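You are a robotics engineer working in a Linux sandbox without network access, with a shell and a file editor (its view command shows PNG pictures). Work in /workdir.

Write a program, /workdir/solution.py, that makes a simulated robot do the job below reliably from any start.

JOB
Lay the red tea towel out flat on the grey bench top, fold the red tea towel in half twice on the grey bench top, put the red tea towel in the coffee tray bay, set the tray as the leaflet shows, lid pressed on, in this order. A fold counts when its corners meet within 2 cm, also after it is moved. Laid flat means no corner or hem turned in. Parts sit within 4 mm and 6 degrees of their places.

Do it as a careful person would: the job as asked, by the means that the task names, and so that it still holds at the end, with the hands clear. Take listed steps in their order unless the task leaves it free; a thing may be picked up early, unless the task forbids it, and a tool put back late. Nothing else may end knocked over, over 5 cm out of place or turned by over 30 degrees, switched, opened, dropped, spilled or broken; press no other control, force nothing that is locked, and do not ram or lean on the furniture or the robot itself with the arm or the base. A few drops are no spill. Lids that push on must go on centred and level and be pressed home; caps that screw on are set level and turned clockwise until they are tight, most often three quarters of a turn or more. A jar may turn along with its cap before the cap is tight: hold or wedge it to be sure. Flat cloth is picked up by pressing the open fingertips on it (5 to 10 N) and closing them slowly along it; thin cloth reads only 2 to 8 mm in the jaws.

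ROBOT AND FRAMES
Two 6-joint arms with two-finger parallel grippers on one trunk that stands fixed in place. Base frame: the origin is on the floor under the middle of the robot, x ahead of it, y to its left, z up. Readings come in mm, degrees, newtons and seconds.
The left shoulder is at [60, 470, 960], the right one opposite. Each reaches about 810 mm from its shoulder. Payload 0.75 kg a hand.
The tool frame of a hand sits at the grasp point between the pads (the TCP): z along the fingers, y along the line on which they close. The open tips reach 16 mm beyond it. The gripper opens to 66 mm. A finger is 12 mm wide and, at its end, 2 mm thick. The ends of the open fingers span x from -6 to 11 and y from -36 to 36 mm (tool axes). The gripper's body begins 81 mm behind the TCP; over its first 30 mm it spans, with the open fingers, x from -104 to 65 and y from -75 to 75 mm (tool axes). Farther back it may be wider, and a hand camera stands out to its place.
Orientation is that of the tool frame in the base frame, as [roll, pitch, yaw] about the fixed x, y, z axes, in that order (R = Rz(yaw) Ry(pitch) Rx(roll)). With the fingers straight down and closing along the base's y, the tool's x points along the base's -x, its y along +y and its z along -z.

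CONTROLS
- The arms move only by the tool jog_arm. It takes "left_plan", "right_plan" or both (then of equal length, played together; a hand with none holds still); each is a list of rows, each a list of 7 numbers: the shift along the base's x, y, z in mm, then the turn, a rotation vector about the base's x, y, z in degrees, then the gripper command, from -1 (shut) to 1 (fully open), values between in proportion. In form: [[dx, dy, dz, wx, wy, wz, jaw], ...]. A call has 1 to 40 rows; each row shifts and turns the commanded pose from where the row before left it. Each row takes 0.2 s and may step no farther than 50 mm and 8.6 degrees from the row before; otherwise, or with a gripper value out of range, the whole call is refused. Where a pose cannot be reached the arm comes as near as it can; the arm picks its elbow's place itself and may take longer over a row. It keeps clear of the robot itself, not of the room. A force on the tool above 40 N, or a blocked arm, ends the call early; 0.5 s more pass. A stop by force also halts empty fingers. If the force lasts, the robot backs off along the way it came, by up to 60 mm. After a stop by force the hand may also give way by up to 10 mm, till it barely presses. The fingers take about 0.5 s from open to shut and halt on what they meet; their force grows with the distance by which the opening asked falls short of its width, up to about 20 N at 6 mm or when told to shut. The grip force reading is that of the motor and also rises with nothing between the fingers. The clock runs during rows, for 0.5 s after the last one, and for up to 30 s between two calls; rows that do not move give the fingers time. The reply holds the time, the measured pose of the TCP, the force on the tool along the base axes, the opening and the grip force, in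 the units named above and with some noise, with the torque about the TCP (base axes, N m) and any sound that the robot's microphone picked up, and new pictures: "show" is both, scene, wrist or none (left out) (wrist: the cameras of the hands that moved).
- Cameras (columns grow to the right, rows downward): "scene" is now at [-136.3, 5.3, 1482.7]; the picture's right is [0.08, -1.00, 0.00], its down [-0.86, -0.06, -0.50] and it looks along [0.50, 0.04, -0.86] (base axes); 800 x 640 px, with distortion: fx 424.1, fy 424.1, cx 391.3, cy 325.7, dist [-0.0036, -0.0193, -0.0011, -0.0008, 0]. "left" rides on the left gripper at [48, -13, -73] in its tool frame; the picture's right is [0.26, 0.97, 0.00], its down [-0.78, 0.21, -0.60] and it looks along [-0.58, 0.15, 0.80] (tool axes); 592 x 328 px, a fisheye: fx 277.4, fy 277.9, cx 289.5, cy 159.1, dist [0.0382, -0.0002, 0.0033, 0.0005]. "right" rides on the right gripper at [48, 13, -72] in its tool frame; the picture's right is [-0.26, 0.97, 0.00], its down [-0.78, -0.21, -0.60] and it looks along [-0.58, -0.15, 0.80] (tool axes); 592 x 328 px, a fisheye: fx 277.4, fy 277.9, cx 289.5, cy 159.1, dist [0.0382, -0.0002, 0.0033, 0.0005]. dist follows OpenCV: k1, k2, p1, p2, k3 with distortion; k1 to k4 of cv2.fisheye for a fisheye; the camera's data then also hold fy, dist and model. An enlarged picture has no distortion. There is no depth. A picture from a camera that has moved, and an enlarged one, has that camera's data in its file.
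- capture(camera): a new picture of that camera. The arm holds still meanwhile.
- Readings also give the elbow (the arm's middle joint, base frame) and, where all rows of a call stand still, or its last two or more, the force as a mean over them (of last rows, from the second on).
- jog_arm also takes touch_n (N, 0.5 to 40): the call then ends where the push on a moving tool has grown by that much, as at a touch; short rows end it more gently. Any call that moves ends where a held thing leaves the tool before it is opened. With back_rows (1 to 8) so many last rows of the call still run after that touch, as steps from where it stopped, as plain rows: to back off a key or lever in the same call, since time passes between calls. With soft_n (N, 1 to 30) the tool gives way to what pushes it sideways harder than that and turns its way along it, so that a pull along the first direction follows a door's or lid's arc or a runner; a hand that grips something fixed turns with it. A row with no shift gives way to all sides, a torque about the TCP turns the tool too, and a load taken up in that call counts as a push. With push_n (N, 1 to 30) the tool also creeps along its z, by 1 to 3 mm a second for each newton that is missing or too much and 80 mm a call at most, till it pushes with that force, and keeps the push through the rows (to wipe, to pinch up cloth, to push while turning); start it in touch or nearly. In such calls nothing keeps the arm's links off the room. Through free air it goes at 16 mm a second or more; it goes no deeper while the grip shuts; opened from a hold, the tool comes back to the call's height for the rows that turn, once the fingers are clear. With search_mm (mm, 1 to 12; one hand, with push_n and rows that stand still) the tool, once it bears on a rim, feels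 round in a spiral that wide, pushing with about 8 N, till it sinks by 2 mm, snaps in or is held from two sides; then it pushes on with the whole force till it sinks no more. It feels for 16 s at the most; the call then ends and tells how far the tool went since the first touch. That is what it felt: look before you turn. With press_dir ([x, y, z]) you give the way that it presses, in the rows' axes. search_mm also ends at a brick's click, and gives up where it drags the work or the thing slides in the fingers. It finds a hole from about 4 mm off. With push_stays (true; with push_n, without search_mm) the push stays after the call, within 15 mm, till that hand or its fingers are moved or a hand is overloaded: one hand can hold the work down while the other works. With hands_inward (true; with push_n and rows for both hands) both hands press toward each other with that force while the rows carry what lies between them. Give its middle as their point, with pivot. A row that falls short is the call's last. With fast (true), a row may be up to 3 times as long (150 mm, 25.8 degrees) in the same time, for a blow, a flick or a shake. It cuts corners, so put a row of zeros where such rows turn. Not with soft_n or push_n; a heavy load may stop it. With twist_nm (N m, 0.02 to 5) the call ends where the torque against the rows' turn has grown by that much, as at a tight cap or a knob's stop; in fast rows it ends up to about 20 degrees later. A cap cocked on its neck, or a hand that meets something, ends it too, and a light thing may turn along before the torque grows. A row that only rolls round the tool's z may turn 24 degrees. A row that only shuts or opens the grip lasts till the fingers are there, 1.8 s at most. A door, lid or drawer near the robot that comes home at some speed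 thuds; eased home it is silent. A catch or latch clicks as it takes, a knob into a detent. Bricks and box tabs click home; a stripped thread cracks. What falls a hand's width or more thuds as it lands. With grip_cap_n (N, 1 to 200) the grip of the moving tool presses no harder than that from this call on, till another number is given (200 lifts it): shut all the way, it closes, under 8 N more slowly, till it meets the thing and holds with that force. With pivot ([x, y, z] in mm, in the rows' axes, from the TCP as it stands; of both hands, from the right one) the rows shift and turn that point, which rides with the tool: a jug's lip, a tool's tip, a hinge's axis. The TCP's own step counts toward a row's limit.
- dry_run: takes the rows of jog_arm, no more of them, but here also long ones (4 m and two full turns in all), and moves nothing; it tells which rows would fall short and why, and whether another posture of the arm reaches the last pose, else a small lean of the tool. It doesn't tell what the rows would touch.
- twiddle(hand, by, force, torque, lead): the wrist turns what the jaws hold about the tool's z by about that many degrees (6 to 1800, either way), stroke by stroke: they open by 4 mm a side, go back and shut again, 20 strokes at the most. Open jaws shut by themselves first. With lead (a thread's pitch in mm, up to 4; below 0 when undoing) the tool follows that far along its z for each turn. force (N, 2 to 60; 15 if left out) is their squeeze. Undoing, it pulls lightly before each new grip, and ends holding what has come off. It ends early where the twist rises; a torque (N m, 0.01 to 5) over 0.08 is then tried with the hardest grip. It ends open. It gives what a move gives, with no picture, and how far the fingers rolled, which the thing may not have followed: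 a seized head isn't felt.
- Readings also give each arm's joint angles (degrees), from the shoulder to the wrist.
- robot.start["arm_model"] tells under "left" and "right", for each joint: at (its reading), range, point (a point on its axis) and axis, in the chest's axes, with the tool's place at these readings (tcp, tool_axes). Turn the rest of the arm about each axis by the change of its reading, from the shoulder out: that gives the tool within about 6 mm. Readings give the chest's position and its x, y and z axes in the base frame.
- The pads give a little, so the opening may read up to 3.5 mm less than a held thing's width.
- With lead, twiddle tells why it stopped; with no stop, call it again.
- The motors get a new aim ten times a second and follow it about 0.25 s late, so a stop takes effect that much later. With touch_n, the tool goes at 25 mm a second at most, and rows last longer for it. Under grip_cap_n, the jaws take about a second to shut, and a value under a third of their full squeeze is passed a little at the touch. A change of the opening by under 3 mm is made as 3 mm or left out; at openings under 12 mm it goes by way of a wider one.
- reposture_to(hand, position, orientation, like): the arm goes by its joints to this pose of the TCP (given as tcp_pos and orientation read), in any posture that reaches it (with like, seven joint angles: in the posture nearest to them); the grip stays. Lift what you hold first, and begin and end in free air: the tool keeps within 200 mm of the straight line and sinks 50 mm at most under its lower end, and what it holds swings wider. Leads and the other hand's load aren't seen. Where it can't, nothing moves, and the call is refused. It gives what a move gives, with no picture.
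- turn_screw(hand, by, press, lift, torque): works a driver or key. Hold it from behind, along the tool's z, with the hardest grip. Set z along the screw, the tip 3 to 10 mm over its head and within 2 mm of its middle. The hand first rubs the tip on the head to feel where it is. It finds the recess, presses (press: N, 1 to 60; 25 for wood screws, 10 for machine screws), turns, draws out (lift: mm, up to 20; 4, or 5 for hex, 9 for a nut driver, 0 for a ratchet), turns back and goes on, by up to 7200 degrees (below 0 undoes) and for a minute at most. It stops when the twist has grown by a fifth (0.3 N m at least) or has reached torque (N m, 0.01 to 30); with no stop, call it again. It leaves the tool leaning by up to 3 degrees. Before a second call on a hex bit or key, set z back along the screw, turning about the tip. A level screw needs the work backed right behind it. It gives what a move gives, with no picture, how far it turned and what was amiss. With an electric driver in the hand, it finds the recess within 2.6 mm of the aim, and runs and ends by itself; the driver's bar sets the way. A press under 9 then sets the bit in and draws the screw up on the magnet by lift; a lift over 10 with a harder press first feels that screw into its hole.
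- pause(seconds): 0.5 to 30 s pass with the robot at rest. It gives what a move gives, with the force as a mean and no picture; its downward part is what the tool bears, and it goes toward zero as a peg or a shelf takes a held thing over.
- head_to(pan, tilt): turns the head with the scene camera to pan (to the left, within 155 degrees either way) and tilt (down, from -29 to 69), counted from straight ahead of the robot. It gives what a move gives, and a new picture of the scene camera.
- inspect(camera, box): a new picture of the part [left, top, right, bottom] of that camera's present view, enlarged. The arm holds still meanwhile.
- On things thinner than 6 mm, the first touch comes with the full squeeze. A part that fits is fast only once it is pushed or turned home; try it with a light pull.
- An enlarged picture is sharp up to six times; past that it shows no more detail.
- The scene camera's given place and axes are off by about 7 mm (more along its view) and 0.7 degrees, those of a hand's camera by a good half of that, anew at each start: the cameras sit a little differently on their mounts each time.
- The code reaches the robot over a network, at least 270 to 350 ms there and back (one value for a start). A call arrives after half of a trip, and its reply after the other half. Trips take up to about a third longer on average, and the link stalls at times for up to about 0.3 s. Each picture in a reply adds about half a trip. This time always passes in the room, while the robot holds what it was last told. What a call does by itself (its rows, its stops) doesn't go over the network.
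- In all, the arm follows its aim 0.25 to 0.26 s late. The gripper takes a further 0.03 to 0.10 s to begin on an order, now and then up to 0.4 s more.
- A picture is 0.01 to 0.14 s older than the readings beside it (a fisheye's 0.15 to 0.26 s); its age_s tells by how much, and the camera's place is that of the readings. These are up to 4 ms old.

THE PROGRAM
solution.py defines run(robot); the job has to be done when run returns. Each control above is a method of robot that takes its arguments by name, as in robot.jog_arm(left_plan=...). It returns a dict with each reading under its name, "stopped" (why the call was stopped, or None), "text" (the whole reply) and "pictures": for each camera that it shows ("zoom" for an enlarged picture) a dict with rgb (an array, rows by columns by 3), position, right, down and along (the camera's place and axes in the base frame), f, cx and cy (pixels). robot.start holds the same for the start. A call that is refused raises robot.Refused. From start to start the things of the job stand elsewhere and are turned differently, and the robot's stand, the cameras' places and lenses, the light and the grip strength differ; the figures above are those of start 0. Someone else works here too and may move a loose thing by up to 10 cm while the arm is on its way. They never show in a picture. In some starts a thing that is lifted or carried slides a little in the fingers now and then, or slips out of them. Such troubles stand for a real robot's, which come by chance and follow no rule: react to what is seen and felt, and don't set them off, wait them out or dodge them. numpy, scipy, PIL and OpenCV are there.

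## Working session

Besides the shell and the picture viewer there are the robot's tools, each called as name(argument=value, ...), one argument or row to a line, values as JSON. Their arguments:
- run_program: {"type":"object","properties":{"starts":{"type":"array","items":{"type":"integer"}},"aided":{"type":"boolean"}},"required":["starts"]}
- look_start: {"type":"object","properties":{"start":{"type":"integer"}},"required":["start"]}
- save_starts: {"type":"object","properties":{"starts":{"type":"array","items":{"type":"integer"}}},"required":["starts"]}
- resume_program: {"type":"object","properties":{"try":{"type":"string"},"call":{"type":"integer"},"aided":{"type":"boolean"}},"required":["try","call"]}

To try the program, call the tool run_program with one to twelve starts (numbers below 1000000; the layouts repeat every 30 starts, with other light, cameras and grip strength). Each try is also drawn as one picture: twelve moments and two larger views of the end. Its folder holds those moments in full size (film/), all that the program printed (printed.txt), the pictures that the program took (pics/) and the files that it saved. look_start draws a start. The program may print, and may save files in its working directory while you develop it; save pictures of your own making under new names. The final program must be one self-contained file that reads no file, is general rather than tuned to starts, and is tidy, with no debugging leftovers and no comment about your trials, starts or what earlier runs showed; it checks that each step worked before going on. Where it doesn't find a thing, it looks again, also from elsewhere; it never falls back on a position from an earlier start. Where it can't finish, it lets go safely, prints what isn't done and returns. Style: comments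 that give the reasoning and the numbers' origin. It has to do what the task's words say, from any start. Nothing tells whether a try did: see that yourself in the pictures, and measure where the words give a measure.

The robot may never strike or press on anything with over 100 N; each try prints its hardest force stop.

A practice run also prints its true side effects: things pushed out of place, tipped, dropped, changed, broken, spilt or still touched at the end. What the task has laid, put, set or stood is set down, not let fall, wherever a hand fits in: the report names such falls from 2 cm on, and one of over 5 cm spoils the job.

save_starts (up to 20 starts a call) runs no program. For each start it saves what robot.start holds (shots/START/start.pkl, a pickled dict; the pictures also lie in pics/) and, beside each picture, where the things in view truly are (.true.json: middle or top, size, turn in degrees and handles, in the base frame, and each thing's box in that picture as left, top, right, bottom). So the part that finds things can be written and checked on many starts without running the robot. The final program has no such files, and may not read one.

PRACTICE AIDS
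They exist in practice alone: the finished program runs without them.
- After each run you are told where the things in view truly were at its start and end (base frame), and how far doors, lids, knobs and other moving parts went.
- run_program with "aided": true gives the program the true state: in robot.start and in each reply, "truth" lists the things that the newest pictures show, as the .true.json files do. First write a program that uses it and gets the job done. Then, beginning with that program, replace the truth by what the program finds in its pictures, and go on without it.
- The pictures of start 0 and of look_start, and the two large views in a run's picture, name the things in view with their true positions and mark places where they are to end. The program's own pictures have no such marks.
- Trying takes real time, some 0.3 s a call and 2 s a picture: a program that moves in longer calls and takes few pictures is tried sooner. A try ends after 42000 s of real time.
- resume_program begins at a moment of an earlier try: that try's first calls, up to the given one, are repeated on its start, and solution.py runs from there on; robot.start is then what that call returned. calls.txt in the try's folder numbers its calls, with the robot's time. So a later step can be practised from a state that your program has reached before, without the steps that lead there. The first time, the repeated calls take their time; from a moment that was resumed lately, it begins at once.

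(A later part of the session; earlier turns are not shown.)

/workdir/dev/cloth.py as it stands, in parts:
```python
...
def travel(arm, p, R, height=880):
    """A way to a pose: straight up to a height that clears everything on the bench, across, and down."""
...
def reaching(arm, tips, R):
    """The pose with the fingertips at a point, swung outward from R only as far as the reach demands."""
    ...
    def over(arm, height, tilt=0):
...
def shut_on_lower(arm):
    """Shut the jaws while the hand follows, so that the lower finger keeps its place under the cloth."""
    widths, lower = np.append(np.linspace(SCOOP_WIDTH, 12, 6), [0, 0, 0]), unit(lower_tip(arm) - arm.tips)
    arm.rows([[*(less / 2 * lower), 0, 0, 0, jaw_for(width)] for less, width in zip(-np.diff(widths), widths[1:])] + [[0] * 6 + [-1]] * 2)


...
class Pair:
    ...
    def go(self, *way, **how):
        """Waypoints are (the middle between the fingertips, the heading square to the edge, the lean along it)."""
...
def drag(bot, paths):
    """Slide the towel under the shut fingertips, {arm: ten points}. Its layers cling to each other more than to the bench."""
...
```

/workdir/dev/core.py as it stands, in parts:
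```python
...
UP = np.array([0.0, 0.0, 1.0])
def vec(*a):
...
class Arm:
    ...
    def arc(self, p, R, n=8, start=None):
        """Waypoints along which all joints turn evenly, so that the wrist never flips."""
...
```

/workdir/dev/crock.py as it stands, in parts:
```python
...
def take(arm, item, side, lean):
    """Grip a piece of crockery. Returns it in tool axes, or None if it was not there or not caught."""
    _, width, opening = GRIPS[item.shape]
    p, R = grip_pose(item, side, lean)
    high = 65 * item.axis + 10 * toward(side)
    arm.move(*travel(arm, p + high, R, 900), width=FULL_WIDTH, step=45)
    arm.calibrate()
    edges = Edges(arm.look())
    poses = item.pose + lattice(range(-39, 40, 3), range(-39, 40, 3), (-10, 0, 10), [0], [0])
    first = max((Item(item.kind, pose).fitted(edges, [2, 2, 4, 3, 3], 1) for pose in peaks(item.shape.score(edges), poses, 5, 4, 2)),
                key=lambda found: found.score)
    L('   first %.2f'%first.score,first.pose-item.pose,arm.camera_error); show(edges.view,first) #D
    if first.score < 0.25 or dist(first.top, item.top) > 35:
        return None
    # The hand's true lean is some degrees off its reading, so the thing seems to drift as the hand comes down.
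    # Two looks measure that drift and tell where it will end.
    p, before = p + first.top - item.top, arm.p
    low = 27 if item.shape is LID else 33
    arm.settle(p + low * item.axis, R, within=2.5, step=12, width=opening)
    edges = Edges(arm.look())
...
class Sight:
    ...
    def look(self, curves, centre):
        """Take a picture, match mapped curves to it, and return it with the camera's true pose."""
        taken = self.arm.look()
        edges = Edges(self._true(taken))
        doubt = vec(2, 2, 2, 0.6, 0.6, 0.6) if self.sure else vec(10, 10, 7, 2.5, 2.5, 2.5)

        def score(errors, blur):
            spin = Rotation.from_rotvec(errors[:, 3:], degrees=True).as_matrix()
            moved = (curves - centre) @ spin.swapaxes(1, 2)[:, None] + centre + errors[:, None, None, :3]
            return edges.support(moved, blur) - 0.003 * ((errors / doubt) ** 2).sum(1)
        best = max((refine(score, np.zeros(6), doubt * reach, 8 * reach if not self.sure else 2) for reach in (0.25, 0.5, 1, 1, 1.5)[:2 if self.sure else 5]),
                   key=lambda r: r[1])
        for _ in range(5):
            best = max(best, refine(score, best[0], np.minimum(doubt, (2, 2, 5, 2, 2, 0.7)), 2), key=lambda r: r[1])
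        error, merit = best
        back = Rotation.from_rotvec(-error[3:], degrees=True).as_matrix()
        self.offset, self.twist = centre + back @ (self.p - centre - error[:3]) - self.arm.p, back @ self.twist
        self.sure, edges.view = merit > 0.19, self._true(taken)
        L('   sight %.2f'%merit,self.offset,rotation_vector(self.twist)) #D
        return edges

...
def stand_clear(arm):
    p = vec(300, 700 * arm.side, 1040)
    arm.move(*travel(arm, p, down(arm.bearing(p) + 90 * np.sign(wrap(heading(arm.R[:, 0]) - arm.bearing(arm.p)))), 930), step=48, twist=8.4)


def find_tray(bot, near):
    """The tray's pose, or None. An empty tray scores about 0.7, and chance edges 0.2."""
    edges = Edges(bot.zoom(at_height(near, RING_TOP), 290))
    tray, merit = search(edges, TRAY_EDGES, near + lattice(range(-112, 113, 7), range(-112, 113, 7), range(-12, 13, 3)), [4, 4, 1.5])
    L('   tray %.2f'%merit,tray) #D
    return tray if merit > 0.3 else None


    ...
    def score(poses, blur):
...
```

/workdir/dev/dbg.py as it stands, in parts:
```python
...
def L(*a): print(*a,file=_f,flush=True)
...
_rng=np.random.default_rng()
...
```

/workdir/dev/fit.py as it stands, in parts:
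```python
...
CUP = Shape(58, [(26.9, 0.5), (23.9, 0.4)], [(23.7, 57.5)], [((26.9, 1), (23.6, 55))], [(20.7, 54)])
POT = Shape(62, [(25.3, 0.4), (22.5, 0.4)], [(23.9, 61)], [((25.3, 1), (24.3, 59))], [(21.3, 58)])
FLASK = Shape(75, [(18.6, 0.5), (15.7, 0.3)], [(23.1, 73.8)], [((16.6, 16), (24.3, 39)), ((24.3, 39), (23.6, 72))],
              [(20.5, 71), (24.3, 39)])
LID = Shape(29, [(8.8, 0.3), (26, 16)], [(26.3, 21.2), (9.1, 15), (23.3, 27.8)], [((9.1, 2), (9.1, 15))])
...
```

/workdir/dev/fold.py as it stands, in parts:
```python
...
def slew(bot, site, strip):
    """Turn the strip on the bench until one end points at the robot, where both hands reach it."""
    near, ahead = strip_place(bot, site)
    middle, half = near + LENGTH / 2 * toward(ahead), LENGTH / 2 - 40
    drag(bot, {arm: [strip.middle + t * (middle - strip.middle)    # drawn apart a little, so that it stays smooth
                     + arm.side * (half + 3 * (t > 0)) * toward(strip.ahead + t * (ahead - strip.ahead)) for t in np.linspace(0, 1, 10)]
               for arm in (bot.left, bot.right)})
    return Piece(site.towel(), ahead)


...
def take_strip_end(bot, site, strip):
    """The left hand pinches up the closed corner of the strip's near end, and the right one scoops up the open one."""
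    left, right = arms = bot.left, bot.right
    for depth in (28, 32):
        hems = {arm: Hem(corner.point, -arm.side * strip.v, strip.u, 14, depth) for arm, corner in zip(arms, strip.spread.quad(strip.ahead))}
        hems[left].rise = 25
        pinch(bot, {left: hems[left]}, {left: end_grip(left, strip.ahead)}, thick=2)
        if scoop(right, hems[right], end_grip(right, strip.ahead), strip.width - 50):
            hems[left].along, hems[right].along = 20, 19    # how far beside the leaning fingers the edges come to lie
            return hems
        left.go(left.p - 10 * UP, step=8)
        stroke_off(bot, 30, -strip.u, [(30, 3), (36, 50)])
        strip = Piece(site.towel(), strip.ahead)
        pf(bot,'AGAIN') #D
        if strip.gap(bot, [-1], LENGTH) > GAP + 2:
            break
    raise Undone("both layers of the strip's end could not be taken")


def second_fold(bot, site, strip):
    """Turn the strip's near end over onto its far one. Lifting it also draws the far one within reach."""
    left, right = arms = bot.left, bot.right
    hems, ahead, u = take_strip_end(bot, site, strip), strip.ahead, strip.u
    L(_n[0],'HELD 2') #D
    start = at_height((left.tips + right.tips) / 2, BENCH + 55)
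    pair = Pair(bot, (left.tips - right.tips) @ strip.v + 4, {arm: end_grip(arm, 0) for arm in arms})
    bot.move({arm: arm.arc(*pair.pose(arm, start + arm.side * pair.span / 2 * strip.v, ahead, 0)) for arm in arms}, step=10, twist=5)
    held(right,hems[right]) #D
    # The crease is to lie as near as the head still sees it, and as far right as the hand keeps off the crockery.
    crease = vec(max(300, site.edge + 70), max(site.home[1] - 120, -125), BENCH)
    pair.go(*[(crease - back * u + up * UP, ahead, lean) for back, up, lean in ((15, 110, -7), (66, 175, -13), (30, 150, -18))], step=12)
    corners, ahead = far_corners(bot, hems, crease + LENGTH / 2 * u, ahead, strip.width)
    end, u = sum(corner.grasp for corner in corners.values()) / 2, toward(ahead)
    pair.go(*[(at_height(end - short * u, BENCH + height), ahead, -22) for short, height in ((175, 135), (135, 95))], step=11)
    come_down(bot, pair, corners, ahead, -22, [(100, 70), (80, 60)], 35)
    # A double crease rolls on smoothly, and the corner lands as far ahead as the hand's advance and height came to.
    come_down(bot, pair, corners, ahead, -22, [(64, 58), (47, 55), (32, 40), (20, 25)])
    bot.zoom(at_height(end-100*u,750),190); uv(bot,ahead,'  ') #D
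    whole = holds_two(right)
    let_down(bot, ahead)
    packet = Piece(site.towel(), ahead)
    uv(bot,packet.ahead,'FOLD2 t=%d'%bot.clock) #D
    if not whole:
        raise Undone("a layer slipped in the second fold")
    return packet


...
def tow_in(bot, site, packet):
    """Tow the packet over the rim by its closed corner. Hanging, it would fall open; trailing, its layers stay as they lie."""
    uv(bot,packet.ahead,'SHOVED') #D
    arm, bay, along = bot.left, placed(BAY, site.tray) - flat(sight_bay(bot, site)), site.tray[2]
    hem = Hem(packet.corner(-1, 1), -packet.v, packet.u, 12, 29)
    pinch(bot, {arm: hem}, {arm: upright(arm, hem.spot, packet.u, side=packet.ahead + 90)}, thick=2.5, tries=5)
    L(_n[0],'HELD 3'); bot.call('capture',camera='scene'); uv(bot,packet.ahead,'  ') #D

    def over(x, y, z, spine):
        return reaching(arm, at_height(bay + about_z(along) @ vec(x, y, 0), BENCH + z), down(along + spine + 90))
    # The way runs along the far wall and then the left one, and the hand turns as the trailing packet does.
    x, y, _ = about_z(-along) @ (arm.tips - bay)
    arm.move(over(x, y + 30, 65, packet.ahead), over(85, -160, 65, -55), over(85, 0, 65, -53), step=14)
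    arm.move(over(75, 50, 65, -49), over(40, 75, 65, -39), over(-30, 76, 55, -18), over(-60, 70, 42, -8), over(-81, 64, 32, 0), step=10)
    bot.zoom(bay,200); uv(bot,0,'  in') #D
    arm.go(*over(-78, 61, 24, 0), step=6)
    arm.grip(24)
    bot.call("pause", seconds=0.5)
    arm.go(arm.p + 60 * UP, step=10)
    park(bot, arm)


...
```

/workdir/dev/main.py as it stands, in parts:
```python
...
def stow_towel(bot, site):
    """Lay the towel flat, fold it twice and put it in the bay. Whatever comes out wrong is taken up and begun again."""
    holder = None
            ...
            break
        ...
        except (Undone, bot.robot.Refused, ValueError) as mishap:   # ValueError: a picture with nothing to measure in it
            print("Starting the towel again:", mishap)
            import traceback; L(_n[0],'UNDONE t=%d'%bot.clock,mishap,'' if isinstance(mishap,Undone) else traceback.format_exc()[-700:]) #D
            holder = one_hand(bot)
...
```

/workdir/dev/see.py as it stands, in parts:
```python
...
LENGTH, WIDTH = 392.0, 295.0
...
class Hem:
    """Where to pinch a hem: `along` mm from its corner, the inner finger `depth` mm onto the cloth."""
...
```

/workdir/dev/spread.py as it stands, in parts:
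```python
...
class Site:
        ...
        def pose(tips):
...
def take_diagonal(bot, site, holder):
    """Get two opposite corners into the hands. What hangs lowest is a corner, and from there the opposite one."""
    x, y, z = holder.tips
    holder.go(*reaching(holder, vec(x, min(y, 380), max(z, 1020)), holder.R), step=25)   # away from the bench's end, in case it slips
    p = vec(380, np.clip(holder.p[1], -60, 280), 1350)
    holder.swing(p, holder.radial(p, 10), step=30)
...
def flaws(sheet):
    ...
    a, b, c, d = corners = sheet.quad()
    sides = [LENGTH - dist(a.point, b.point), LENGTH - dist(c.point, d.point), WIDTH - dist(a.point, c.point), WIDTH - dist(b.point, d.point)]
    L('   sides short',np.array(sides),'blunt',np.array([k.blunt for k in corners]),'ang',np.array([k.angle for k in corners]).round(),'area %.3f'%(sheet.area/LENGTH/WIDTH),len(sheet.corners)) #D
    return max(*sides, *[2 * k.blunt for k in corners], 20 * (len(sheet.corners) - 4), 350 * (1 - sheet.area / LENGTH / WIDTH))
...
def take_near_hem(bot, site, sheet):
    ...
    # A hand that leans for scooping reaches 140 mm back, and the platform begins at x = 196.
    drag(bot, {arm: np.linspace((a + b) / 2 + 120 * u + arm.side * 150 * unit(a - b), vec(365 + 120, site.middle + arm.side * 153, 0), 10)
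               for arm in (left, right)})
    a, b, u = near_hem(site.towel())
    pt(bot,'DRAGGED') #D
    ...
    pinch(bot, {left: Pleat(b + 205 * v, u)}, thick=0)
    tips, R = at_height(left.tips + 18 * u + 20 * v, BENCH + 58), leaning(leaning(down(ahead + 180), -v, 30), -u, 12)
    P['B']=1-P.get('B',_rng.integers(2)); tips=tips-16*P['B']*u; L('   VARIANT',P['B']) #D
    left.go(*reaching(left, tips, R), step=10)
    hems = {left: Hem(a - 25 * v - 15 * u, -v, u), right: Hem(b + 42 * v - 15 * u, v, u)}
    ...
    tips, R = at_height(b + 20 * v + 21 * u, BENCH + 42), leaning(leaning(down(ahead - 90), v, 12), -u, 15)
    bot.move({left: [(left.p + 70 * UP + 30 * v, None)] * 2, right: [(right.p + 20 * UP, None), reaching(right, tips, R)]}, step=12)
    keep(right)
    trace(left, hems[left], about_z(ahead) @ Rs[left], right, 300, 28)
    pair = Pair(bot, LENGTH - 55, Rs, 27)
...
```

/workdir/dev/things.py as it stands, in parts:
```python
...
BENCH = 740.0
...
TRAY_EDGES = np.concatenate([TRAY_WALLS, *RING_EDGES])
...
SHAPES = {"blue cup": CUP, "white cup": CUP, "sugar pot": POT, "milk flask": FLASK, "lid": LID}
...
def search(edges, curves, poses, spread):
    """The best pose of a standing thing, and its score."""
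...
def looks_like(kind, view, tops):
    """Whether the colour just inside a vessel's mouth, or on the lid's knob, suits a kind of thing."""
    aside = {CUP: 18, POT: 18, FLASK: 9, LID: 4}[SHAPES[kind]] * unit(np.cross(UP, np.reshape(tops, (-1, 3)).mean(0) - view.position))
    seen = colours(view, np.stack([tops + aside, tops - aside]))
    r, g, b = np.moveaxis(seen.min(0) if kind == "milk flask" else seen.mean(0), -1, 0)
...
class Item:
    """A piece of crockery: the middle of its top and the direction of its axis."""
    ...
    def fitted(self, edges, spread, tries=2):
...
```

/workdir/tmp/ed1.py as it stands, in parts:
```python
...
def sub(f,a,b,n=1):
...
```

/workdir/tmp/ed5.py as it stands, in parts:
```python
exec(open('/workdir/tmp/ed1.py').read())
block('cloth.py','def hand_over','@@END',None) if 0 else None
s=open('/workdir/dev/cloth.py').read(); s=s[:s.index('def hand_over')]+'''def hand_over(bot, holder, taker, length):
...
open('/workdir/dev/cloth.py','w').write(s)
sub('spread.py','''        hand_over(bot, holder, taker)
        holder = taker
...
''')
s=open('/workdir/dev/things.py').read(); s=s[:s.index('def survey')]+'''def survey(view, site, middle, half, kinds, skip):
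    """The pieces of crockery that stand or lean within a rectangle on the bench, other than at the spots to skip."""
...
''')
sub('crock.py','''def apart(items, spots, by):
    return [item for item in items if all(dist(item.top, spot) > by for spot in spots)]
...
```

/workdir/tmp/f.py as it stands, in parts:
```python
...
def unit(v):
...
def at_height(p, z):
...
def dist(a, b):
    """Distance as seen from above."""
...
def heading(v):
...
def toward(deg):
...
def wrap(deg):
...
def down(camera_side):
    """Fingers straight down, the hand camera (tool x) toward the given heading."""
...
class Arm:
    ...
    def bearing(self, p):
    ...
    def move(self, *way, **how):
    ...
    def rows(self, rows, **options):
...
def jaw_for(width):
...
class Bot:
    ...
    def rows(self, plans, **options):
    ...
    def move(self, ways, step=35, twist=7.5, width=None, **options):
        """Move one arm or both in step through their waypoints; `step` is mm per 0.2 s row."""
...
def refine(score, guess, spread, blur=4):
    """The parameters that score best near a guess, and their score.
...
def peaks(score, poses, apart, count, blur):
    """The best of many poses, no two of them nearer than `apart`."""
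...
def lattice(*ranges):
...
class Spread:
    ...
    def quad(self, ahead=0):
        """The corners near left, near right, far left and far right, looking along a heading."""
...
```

```bash
cd /workdir; cat > tmp/ed6.py <<'E'
exec(open('/workdir/tmp/ed1.py').read())
sub('things.py','''    aside = {CUP: 18, POT: 18, FLASK: 9, LID: 4}[SHAPES[kind]] * unit(np.cross(UP, np.reshape(tops, (-1, 3)).mean(0) - view.position))
''','''    across = unit(np.cross(UP, np.reshape(tops, (-1, 3)).mean(0) - view.position))
    aside = {CUP: 18, POT: 18, FLASK: 9, LID: 4}[SHAPES[kind]] * across
''')
sub('cloth.py','''    arm.rows([[*(less / 2 * lower), 0, 0, 0, jaw_for(width)] for less, width in zip(-np.diff(widths), widths[1:])] + [[0] * 6 + [-1]] * 2)
''','''    closing = [[*(less / 2 * lower), 0, 0, 0, jaw_for(width)] for less, width in zip(-np.diff(widths), widths[1:])]
    arm.rows(closing + [[0, 0, 0, 0, 0, 0, -1]] * 2)
''')
sub('spread.py','''    x, y, z = holder.tips
    holder.go(*reaching(holder, vec(x, min(y, 380), max(z, 1020)), holder.R), step=25)   # away from the bench's end, in case it slips
''','''    x, y, z = holder.tips   # it is lifted away from the bench's end, in case it slips
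    holder.go(*reaching(holder, vec(x, min(y, 380), max(z, 1020)), holder.R), step=25)
''')
sub('spread.py','''    sides = [LENGTH - dist(a.point, b.point), LENGTH - dist(c.point, d.point), WIDTH - dist(a.point, c.point), WIDTH - dist(b.point, d.point)]
''','''    sides = [due - dist(p.point, q.point) for due, p, q in ((LENGTH, a, b), (LENGTH, c, d), (WIDTH, a, c), (WIDTH, b, d))]
''')
sub('spread.py','''    drag(bot, {arm: np.linspace((a + b) / 2 + 120 * u + arm.side * 150 * unit(a - b), vec(365 + 120, site.middle + arm.side * 153, 0), 10)
               for arm in (left, right)})
''','''    drag(bot, {arm: np.linspace((a + b) / 2 + 120 * u + arm.side * 150 * unit(a - b),
                                vec(365 + 120, site.middle + arm.side * 153, 0), 10) for arm in (left, right)})
''')
sub('spread.py','''at_height(left.tips + 18 * u + 20 * v, BENCH + 58)''','''at_height(left.tips + 2 * u + 20 * v, BENCH + 58)''')
sub('spread.py','''    P['B']=1-P.get('B',_rng.integers(2)); tips=tips-16*P['B']*u; L('   VARIANT',P['B']) #D
''','')
sub('spread.py','''    bot.move({left: [(left.p + 70 * UP + 30 * v, None)] * 2, right: [(right.p + 20 * UP, None), reaching(right, tips, R)]}, step=12)
''','''    bot.move({left: [(left.p + 70 * UP + 30 * v, None)] * 2,
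              right: [(right.p + 20 * UP, None), reaching(right, tips, R)]}, step=12)
''')
sub('fold.py','''    middle, half = near + LENGTH / 2 * toward(ahead), LENGTH / 2 - 40
    drag(bot, {arm: [strip.middle + t * (middle - strip.middle)    # drawn apart a little, so that it stays smooth
                     + arm.side * (half + 3 * (t > 0)) * toward(strip.ahead + t * (ahead - strip.ahead)) for t in np.linspace(0, 1, 10)]
               for arm in (bot.left, bot.right)})
''','''    middle = near + LENGTH / 2 * toward(ahead)

    def spot(arm, t):
        half = LENGTH / 2 - 40 + 3 * (t > 0)    # drawn apart a little, it stays smooth
        return strip.middle + t * (middle - strip.middle) + arm.side * half * toward(strip.ahead + t * (ahead - strip.ahead))
    drag(bot, {arm: [spot(arm, t) for t in np.linspace(0, 1, 10)] for arm in (bot.left, bot.right)})
''')
sub('fold.py','''        hems = {arm: Hem(corner.point, -arm.side * strip.v, strip.u, 14, depth) for arm, corner in zip(arms, strip.spread.quad(strip.ahead))}
''','''        hems = {arm: Hem(corner.point, -arm.side * strip.v, strip.u, 14, depth)
                for arm, corner in zip(arms, strip.spread.quad(strip.ahead))}
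''')
sub('fold.py','''    bot.move({arm: arm.arc(*pair.pose(arm, start + arm.side * pair.span / 2 * strip.v, ahead, 0)) for arm in arms}, step=10, twist=5)
''','''    bot.move({arm: arm.arc(*pair.pose(arm, start + arm.side * pair.span / 2 * strip.v, ahead, 0)) for arm in arms},
             step=10, twist=5)
''')
sub('fold.py','''    pair.go(*[(crease - back * u + up * UP, ahead, lean) for back, up, lean in ((15, 110, -7), (66, 175, -13), (30, 150, -18))], step=12)
''','''    lift = (15, 110, -7), (66, 175, -13), (30, 150, -18)
    pair.go(*[(crease - back * u + up * UP, ahead, lean) for back, up, lean in lift], step=12)
''')
sub('fold.py','''    arm.move(over(75, 50, 65, -49), over(40, 75, 65, -39), over(-30, 76, 55, -18), over(-60, 70, 42, -8), over(-81, 64, 32, 0), step=10)
''','''    arm.move(over(75, 50, 65, -49), over(40, 75, 65, -39), over(-30, 76, 55, -18), over(-60, 70, 42, -8),
             over(-81, 64, 32, 0), step=10)
''')
sub('crock.py','''    first = max((Item(item.kind, pose).fitted(edges, [2, 2, 4, 3, 3], 1) for pose in peaks(item.shape.score(edges), poses, 5, 4, 2)),
                key=lambda found: found.score)
''','''    likely = peaks(item.shape.score(edges), poses, 5, 4, 2)
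    first = max((Item(item.kind, pose).fitted(edges, [2, 2, 4, 3, 3], 1) for pose in likely), key=lambda found: found.score)
''')
sub('crock.py','''        best = max((refine(score, np.zeros(6), doubt * reach, 8 * reach if not self.sure else 2) for reach in (0.25, 0.5, 1, 1, 1.5)[:2 if self.sure else 5]),
                   key=lambda r: r[1])
''','''        reaches = (0.25, 0.5) if self.sure else (0.25, 0.5, 1, 1, 1.5)
        best = max((refine(score, np.zeros(6), doubt * reach, 2 if self.sure else 8 * reach) for reach in reaches),
                   key=lambda r: r[1])
''')
sub('crock.py','''    arm.move(*travel(arm, p, down(arm.bearing(p) + 90 * np.sign(wrap(heading(arm.R[:, 0]) - arm.bearing(arm.p)))), 930), step=48, twist=8.4)
''','''    side = np.sign(wrap(heading(arm.R[:, 0]) - arm.bearing(arm.p)))
    arm.move(*travel(arm, p, down(arm.bearing(p) + 90 * side), 930), step=48, twist=8.4)
''')
sub('crock.py','''    tray, merit = search(edges, TRAY_EDGES, near + lattice(range(-112, 113, 7), range(-112, 113, 7), range(-12, 13, 3)), [4, 4, 1.5])
''','''    poses = near + lattice(range(-112, 113, 7), range(-112, 113, 7), range(-12, 13, 3))
    tray, merit = search(edges, TRAY_EDGES, poses, [4, 4, 1.5])
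''')
sub('main.py','''            print("Starting the towel again:", mishap)
''','''            print("After %.0f s, %s. Starting the towel again." % (bot.clock, mishap))
''')
E
python3 tmp/ed6.py; cat dev/crock.py
```

```text
# ---------------------------------------------------------------------------
# Setting the tray
# ---------------------------------------------------------------------------

# How far below its top the fingertips reach on each shape, its width there, and the opening that clears it.
GRIPS = {CUP: (25, 53, 66), POT: (25, 50, 66), FLASK: (23, 38, 60), LID: (12, 18, 40)}
TRAY_VIEW = -18, 50     # the head's pan and tilt that take in tray, board and leaflet


def hand_balls(width):
    """Balls (x, y, z, radius) in tool axes that cover the fingers, the body, the camera and its housing."""
    fingers = [(4, side * (width / 2 + out), z, r) for side in (-1, 1)
               for out, z, r in ((1, 12, 4), (3, -4, 7), (7, -25, 11), (14, -50, 16))]
    return vec(*fingers, (0, 50, -100, 26), (0, -50, -100, 26), (52, 13, -78, 18), (-85, 0, -115, 32), (-45, 0, -110, 28))


def clearance(arm, p, R, width, items, leaflet):
    """The least gap between the hand and the crockery, the leaflet, or the robot's own platform and turntable."""
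    balls = hand_balls(width)
    centres = p + balls[:, :3] @ R.T
    sheet = (centres - at_height(leaflet, BENCH)) @ about_z(leaflet[2])
    gaps = [np.maximum(centres[:, 0] - PLATFORM[0], centres[:, 2] - PLATFORM[1]),
            np.hypot(*(centres - arm.shoulder)[:, :2].T) - 125,
            np.maximum(sheet @ np.cross(LEAFLET_SLOPE, vec(0, 1, 0)), abs(sheet[:, 1]) - 210)]
    for item in items:
        above = (centres - item.top) @ item.axis
        aside = np.linalg.norm(np.cross(centres - item.top, item.axis), axis=1) - item.shape.radius
        gaps.append(np.where(above > 0, np.hypot(above, aside.clip(0)), aside))
    return float((np.min(gaps, 0) - balls[:, 3]).min())


def grip_pose(item, side, lean):
    """The fingers on either side of a thing's top, leaning toward the camera's side so that it looks straight in."""
    R = turn(np.cross(UP, item.axis), item.tilt) @ leaning(down(side), toward(side), lean)
    half = GRIPS[item.shape][0] / 2
    return item.top - half * item.axis - R @ (TIPS - vec(0, 0, half)), R


def plan_grip(arm, item, goal, others, leaflet):
    """One lean for both taking and setting down, and the camera's side for each, leaving the most room."""
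    def choices(thing, lean, width):
        for off in (-100, -80, -60, -40, -20, 20, 40, 60, 80, 100):
            side = arm.bearing(thing.top) + off
            p, R = grip_pose(thing, side, lean)
            if all(arm.reaches(p + shift, R) for shift in (25 * toward(side - off), 70 * UP)):
                yield min(clearance(arm, p, R, width, others, leaflet), 9) - 0.01 * abs(off), side, off
    _, width, opening = GRIPS[item.shape]
    plans = [(take + put - 0.05 * abs(lean - 20) - (a * b < 0), lean, first, second)
             for lean in range(0, 41, 5) for puts in [list(choices(goal, lean, width + 9))]
             for take, first, a in choices(item, lean, opening) for put, second, b in puts]
    L('   plan',np.array(max(plans)) if plans else None) #D
    return max(plans)[1:] if plans else None


def take(arm, item, side, lean):
    """Grip a piece of crockery. Returns it in tool axes, or None if it was not there or not caught."""
    _, width, opening = GRIPS[item.shape]
    p, R = grip_pose(item, side, lean)
    high = 65 * item.axis + 10 * toward(side)
    arm.move(*travel(arm, p + high, R, 900), width=FULL_WIDTH, step=45)
    arm.calibrate()
    edges = Edges(arm.look())
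    poses = item.pose + lattice(range(-39, 40, 3), range(-39, 40, 3), (-10, 0, 10), [0], [0])
    likely = peaks(item.shape.score(edges), poses, 5, 4, 2)
    first = max((Item(item.kind, pose).fitted(edges, [2, 2, 4, 3, 3], 1) for pose in likely), key=lambda found: found.score)
    L('   first %.2f'%first.score,first.pose-item.pose,arm.camera_error); show(edges.view,first) #D
    if first.score < 0.25 or dist(first.top, item.top) > 35:
        return None
    # The hand's true lean is some degrees off its reading, so the thing seems to drift as the hand comes down.
    # Two looks measure that drift and tell where it will end.
    p, before = p + first.top - item.top, arm.p
    low = 27 if item.shape is LID else 33
    arm.settle(p + low * item.axis, R, within=2.5, step=12, width=opening)
    edges = Edges(arm.look())
    second = first.fitted(edges, [2.5, 2.5, 2.5, 3, 3], 3)
    L('   second %.2f'%second.score,second.pose-first.pose); show(edges.view,second) #D
    if second.score < 0.25:
        return None
    drift = np.clip(flat(second.top - first.top) / ((before - arm.p) @ item.axis), -0.1, 0.1)
    p = p + second.top - first.top + low * drift
    arm.settle(p + (low - 5) * item.axis, R, within=1.5, tries=2, step=8)
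    if arm.go(p, R, step=6, touch_n=12)["stopped"] and arm.p[2] > p[2] + 6:
        arm.go(arm.p + 50 * UP, step=12)
        return None
    L('   at grip',arm.p-p) #D
    arm.grip(width + 4)
    arm.grip(0)
    st(arm,'gripped') #D
    if abs(arm.width - width) > 6:
        arm.grip(opening)
        arm.go(arm.p + 50 * UP, step=12)
        return None
    return [(item.top - grip_pose(item, side, lean)[0]) @ R, item.axis @ R]


class Sight:
    """Where a hand truly is among the things that the scene camera has mapped."""

    def __init__(self, arm):
        self.arm, self.offset, self.twist = arm, np.zeros(3), np.eye(3)
        self.sure = False

    p = property(lambda self: self.arm.p + self.offset)
    R = property(lambda self: self.twist @ self.arm.R)

    def _true(self, view):
        view = copy.copy(view)
        view.position, view.axes = self.p + self.twist @ (view.position - self.arm.p), self.twist @ view.axes
        return view

    def look(self, curves, centre):
        """Take a picture, match mapped curves to it, and return it with the camera's true pose."""
        taken = self.arm.look()
        edges = Edges(self._true(taken))
        doubt = vec(2, 2, 2, 0.6, 0.6, 0.6) if self.sure else vec(10, 10, 7, 2.5, 2.5, 2.5)

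        def score(errors, blur):
            spin = Rotation.from_rotvec(errors[:, 3:], degrees=True).as_matrix()
            moved = (curves - centre) @ spin.swapaxes(1, 2)[:, None] + centre + errors[:, None, None, :3]
            return edges.support(moved, blur) - 0.003 * ((errors / doubt) ** 2).sum(1)
        reaches = (0.25, 0.5) if self.sure else (0.25, 0.5, 1, 1, 1.5)
        best = max((refine(score, np.zeros(6), doubt * reach, 2 if self.sure else 8 * reach) for reach in reaches),
                   key=lambda r: r[1])
        for _ in range(5):
            best = max(best, refine(score, best[0], np.minimum(doubt, (2, 2, 5, 2, 2, 0.7)), 2), key=lambda r: r[1])
        error, merit = best
        back = Rotation.from_rotvec(-error[3:], degrees=True).as_matrix()
        self.offset, self.twist = centre + back @ (self.p - centre - error[:3]) - self.arm.p, back @ self.twist
        self.sure, edges.view = merit > 0.19, self._true(taken)
        L('   sight %.2f'%merit,self.offset,rotation_vector(self.twist)) #D
        return edges

    def go(self, p, R, **how):
        self.arm.settle(p - self.offset, self.twist.T @ R, **how)


def lower(sight, foot, seat, entry):
    """Let a held piece down until it bears, and return how high its foot then is above the seat.

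    Shoulder and elbow stick whenever they reverse, so they only ever go on down; the wrist steers."""
    arm, idle = sight.arm, 0.0
    for _ in range(30):
        error = seat - sight.p - sight.R @ foot
        height, before = -error[2], arm.p[2]
        aside = 0.8 * flat(error) * (height > entry - 3)
        drop = 0 if height < entry + 7 and np.linalg.norm(aside) > 1 else 4
        lever = arm.R @ (foot + vec(0, 0, HAND))
        spin = np.cross(lever, aside) / (lever @ lever)
        arm.rows([[*(np.cross(spin, HAND * arm.R[:, 2]) - drop * UP), *np.degrees(spin), arm.jaw]] + still(arm, 1))
        sunk = before - arm.p[2]
        idle = 0 if sunk > 3 or height > entry + 5 else max(0, idle + drop - sunk)
        _t.append('%.0f:%.1f'%(height,np.linalg.norm(error[:2]))) #D
        if idle > (5 if height < 3.5 else 9 if height > entry - 2 else 14) or arm.force[2] > 18:
            break
    arm.slack[1], arm.strain[1] = 1, np.degrees(idle / dist(arm.p, arm.shoulder))
    return (sight.p + sight.R @ foot - seat)[2]


def put(bot, sight, held, goal, side, lean, tray, others):
    """Carry the held piece over its place, line it up by both cameras, and lower it in. False if it was lost."""
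    arm, shape = sight.arm, goal.shape
    width = GRIPS[shape][1]
    p, R = grip_pose(goal, side, lean)
    over = p[2] + max([TRAY_RIM] + [other.top[2] for other in others]) + 16 - goal.foot[2]
    arm.move(*travel(arm, at_height(p, over), R, over), step=22, twist=6)
    inside = [other for other in others if min(dist(ring, other.foot) for ring in placed(RINGS, tray)) < 10]
    free = [edges for ring, edges in zip(RINGS, RING_EDGES) if all(dist(placed(ring, tray), other.foot) > 30 for other in inside)]
    curves = np.concatenate([placed(np.concatenate([TRAY_WALLS, TRAY_FOOT, *free]), tray)]
                            + [other.shape.outline(other.pose[None], sight.p + 80 * UP)[0] for other in inside])
    entry = 7 if shape is LID else RING_TOP - TRAY_FLOOR
    top, axis = held
    for attempt in range(7):
        if arm.width < width - 8:
            L('LOST') #D
            return False
        edges = sight.look(curves, goal.foot)
        item = goal.moved(sight.p + sight.R @ top, sight.R @ axis)
        g=item.pose #D
        item = max((item.fitted(edges, reach * vec(2.5, 2.5, 2.5, 3, 3)) for reach in (1, 2.5)), key=lambda one: one.score)
        show(edges.view,item,curves); h=item #D
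        if attempt:
            aside = item.fitted(Edges(bot.zoom(item.top - 20 * UP, 110)), [1.2, 1.2, 1.2, 2, 2], 3)
            item = Item(item.kind, (item.pose + aside.pose) / 2)
            L('   hand %.2f scene %.2f'%(h.score,aside.score),h.pose-g,aside.pose-h.pose); tr(bot,item,goal) #D
        top, axis = (item.top - sight.p) @ sight.R, item.axis @ sight.R
        R = turn(np.cross(item.axis, UP), item.tilt) @ sight.R
        p = goal.top - R @ top
        if not attempt:
            sight.go(at_height(p, sight.p[2]), R, tries=1, step=12)
        if not attempt or item.tilt > 1.5 or dist(item.foot, goal.foot) > 4:
            sight.go(p + (entry + 16) * UP, R, within=3, tries=2, step=12)
        if attempt:
            height = lower(sight, top - shape.height * axis, goal.foot + 2.2 * (attempt > 2) * toward(90 * attempt), entry)
            L(_n[0],'  down %.1f'%height,' '.join(_t)); _t.clear(); #D
            if height < (5.5 if shape is LID else 5):
                break
            arm.move((arm.p + 28 * UP, None), (arm.p + 18 * UP, None), step=8)
            sight.sure = attempt % 2 == 1 or shape is LID
    arm.grip(width + 10)
    arm.go(arm.p + (30 if shape is LID else 60) * UP, step=12)
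    return True


def press_lid(sight, goal):
    """Press the knob with the shut fingertips: 25 N seat any lid, and the joints' friction takes about 7 more."""
    arm, R = sight.arm, sight.R
    arm.grip(0)
    tip = min((vec(x, 0, TIP) for x in (0, 8)), key=lambda tip: (R @ tip)[2])
    sight.go(goal.top - R @ tip + 14 * UP, R, within=3, tries=2, step=8)
    lower(sight, tip, goal.top, 2)
    L('   touch',' '.join(_t),arm.force); _t.clear() #D
    for _ in range(12):
        if not arm.load(-5 * UP + 0.8 * flat(goal.top - sight.p - sight.R @ tip)) or arm.force[2] > 33.5:
            break
    L('   press',sight.p+sight.R@tip-goal.top,arm.force) #D
    arm.move((arm.p, None), (arm.p + 50 * UP, None), step=12)


def stand_clear(arm):
    p = vec(300, 700 * arm.side, 1040)
    side = np.sign(wrap(heading(arm.R[:, 0]) - arm.bearing(arm.p)))
    arm.move(*travel(arm, p, down(arm.bearing(p) + 90 * side), 930), step=48, twist=8.4)


def find_tray(bot, near):
    """The tray's pose, or None. An empty tray scores about 0.7, and chance edges 0.2."""
    edges = Edges(bot.zoom(at_height(near, RING_TOP), 290))
    poses = near + lattice(range(-112, 113, 7), range(-112, 113, 7), range(-12, 13, 3))
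    tray, merit = search(edges, TRAY_EDGES, poses, [4, 4, 1.5])
    L('   tray %.2f'%merit,tray) #D
    return tray if merit > 0.3 else None


def calibrate_scene(bot, tray):
    """Put the scene camera right along its view, where its error is largest, by the tray's known size."""
    if tray is None:
        return None
    edges = Edges(bot.zoom(at_height(tray, RING_TOP), 260))
    ray = unit(at_height(tray, RING_TOP) - edges.view.position)

    def score(poses, blur):
        return edges.support(placed(TRAY_EDGES, poses[:, :3]) - poses[:, 3, None, None, None] * ray, blur)
    pose, merit = max((refine(score, [*tray, 0], [5, 5, 1, 12]) for _ in range(3)), key=lambda r: r[1])
    L('scene',pose,'%.2f'%merit) #D
    if merit < 0.4:
        return None
    bot.scene_error[:3] += pose[3] * ray @ edges.view.axes
    return pose[:3]


def place_of(kind, ring, tray):
    """A piece as it is to stand in a ring; the lid's plug goes 7.8 mm into the pot."""
    height = SHAPES[kind].height + (POT.height - 7.8) * (kind == "lid")
    return Item(kind, [*placed(RINGS[ring] + height * UP, tray), 0, 0])


def sweep(arm, site, kind, skip):
    """Look for a piece from above with the hand's camera, for when others hide it from the head."""
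    found = []
    for spot in site.tray[:2] + vec((-90, -290), (110, -290), (110, -420), (-90, -420), (10, -350), (0, -110)):
        side = arm.bearing(spot) + 60
        R = leaning(down(side), toward(side), 36)
        arm.move(*travel(arm, at_height(spot, 900) - 48 * R[:, 0] + 72 * R[:, 2], R, 900), width=FULL_WIDTH, step=45)
        found += [item for item in survey(arm.look(), site, spot, (150, 150), [kind], skip) if item.score > 0.35]
    return found


def move_piece(bot, sight, item, goal, others, tray, leaflet):
    """Move one piece to its place. Tells whether the hand got hold of it."""
    plan = plan_grip(sight.arm, item, goal, others, leaflet)
    held = plan and take(sight.arm, item, plan[1], plan[0])
    if held and put(bot, sight, held, goal, plan[2], plan[0], tray, others) and goal.shape is LID:
        press_lid(sight, goal)
    stand_clear(sight.arm)
    return bool(held)


def seen_near(bot, guess):
    """The piece that the head sees close to where one is expected, or None."""
    edges = Edges(bot.zoom(guess.top - 20 * UP, 110))
    found = guess.fitted(edges, [3, 3, 1.5, 4, 4], 4)
    L('   seen %.2f'%found.score,found.pose-guess.pose); show(edges.view,found) #D
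    return found if found.score > 0.3 and looks_like(guess.kind, edges.view, found.top) else None


def sits(item, goal, eye):
    """Within the job's 4 mm and 6 degrees, less what the picture may be off. It says little about depth, so the
    line of sight is followed to the right height; a piece that stands on its ring is 10 mm too high."""
    if item is None or item.tilt > 5 or item.top[2] > goal.top[2] + 8:
        return False
    return dist(eye + (item.top - eye) * (goal.top - eye)[2] / (item.top - eye)[2], goal.top) < 3.6


def set_piece(bot, site, sight, step, before):
    """Carry out one step of the leaflet, (kind, ring), until the head sees the piece in its place."""
    kind, item, vain = step[0], None, []
    for attempt in range(7):
        goal, done = place_of(*step, site.tray), [place_of(*earlier, site.tray) for earlier in before]
        middle, taken = site.tray[:2] + (20, -250), [piece.top for piece in done]
        view = bot.zoom(at_height(middle, 780), 300)
        loose = survey(view, site, middle, (290, 250), SHAPES, taken)
        L(_n[0],kind,'===== t=%d'%bot.clock,' '.join('%s%.2f'%(i.kind[:2],i.score) for i in loose)) #D
        if item is None:
            untried = survey(view, site, middle, (290, 250), [kind], taken + vain) if vain else loose
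            item = min((one for one in untried if one.kind == kind),
                       key=lambda one: dist(one.top, goal.top) + 1000 * (one.score < 0.35), default=None)
            item = item and (seen_near(bot, item) or item)
        if item is None:
            item = max(sweep(sight.arm, site, kind, taken + vain), key=lambda one: one.score, default=None)
            L('   SWEEP',item and (item.score,item.pose)) #D
        if item is None:
            vain = []
            stand_clear(sight.arm)
            continue
        sight.sure = kind == "lid" and attempt == 0     # the hand was there a moment ago with the pot
        others = [other for other in apart(loose, [item.top], 25) if other.score > 0.35] + done
        if not move_piece(bot, sight, item, goal, others, site.tray, site.leaflet):
            vain.append(item.top)
            L('   VAIN') #D
        site.tray = look_for(bot, "the tray", *TRAY_VIEW, lambda: find_tray(bot, site.tray))
        goal = place_of(*step, site.tray)
        item = seen_near(bot, goal)
        item and tr(bot,item,goal) #D
        if sits(item, goal, bot.scene.position):
            return
    raise Undone("the " + kind + " is not in its place")


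def set_tray(bot, site):
    """The leaflet's steps fill the rings from the far end, with the lid straight after the pot."""
    stand_clear(bot.right)
    site.tray = look_for(bot, "the tray", *TRAY_VIEW, lambda: calibrate_scene(bot, find_tray(bot, site.tray)))
    kinds = look_for(bot, "the leaflet's plan", *TRAY_VIEW, site.read_plan)
    steps = [(kind, ring) for ring, kind in enumerate(kinds)]
    steps.insert(kinds.index("sugar pot") + 1, ("lid", kinds.index("sugar pot")))
    sight = Sight(bot.right)
    for count, step in enumerate(steps):
        set_piece(bot, site, sight, step, steps[:count])
    L('ALL DONE',bot.clock) #D
    [seen_near(bot,place_of(*s,site.tray)) for s in steps] #D
```

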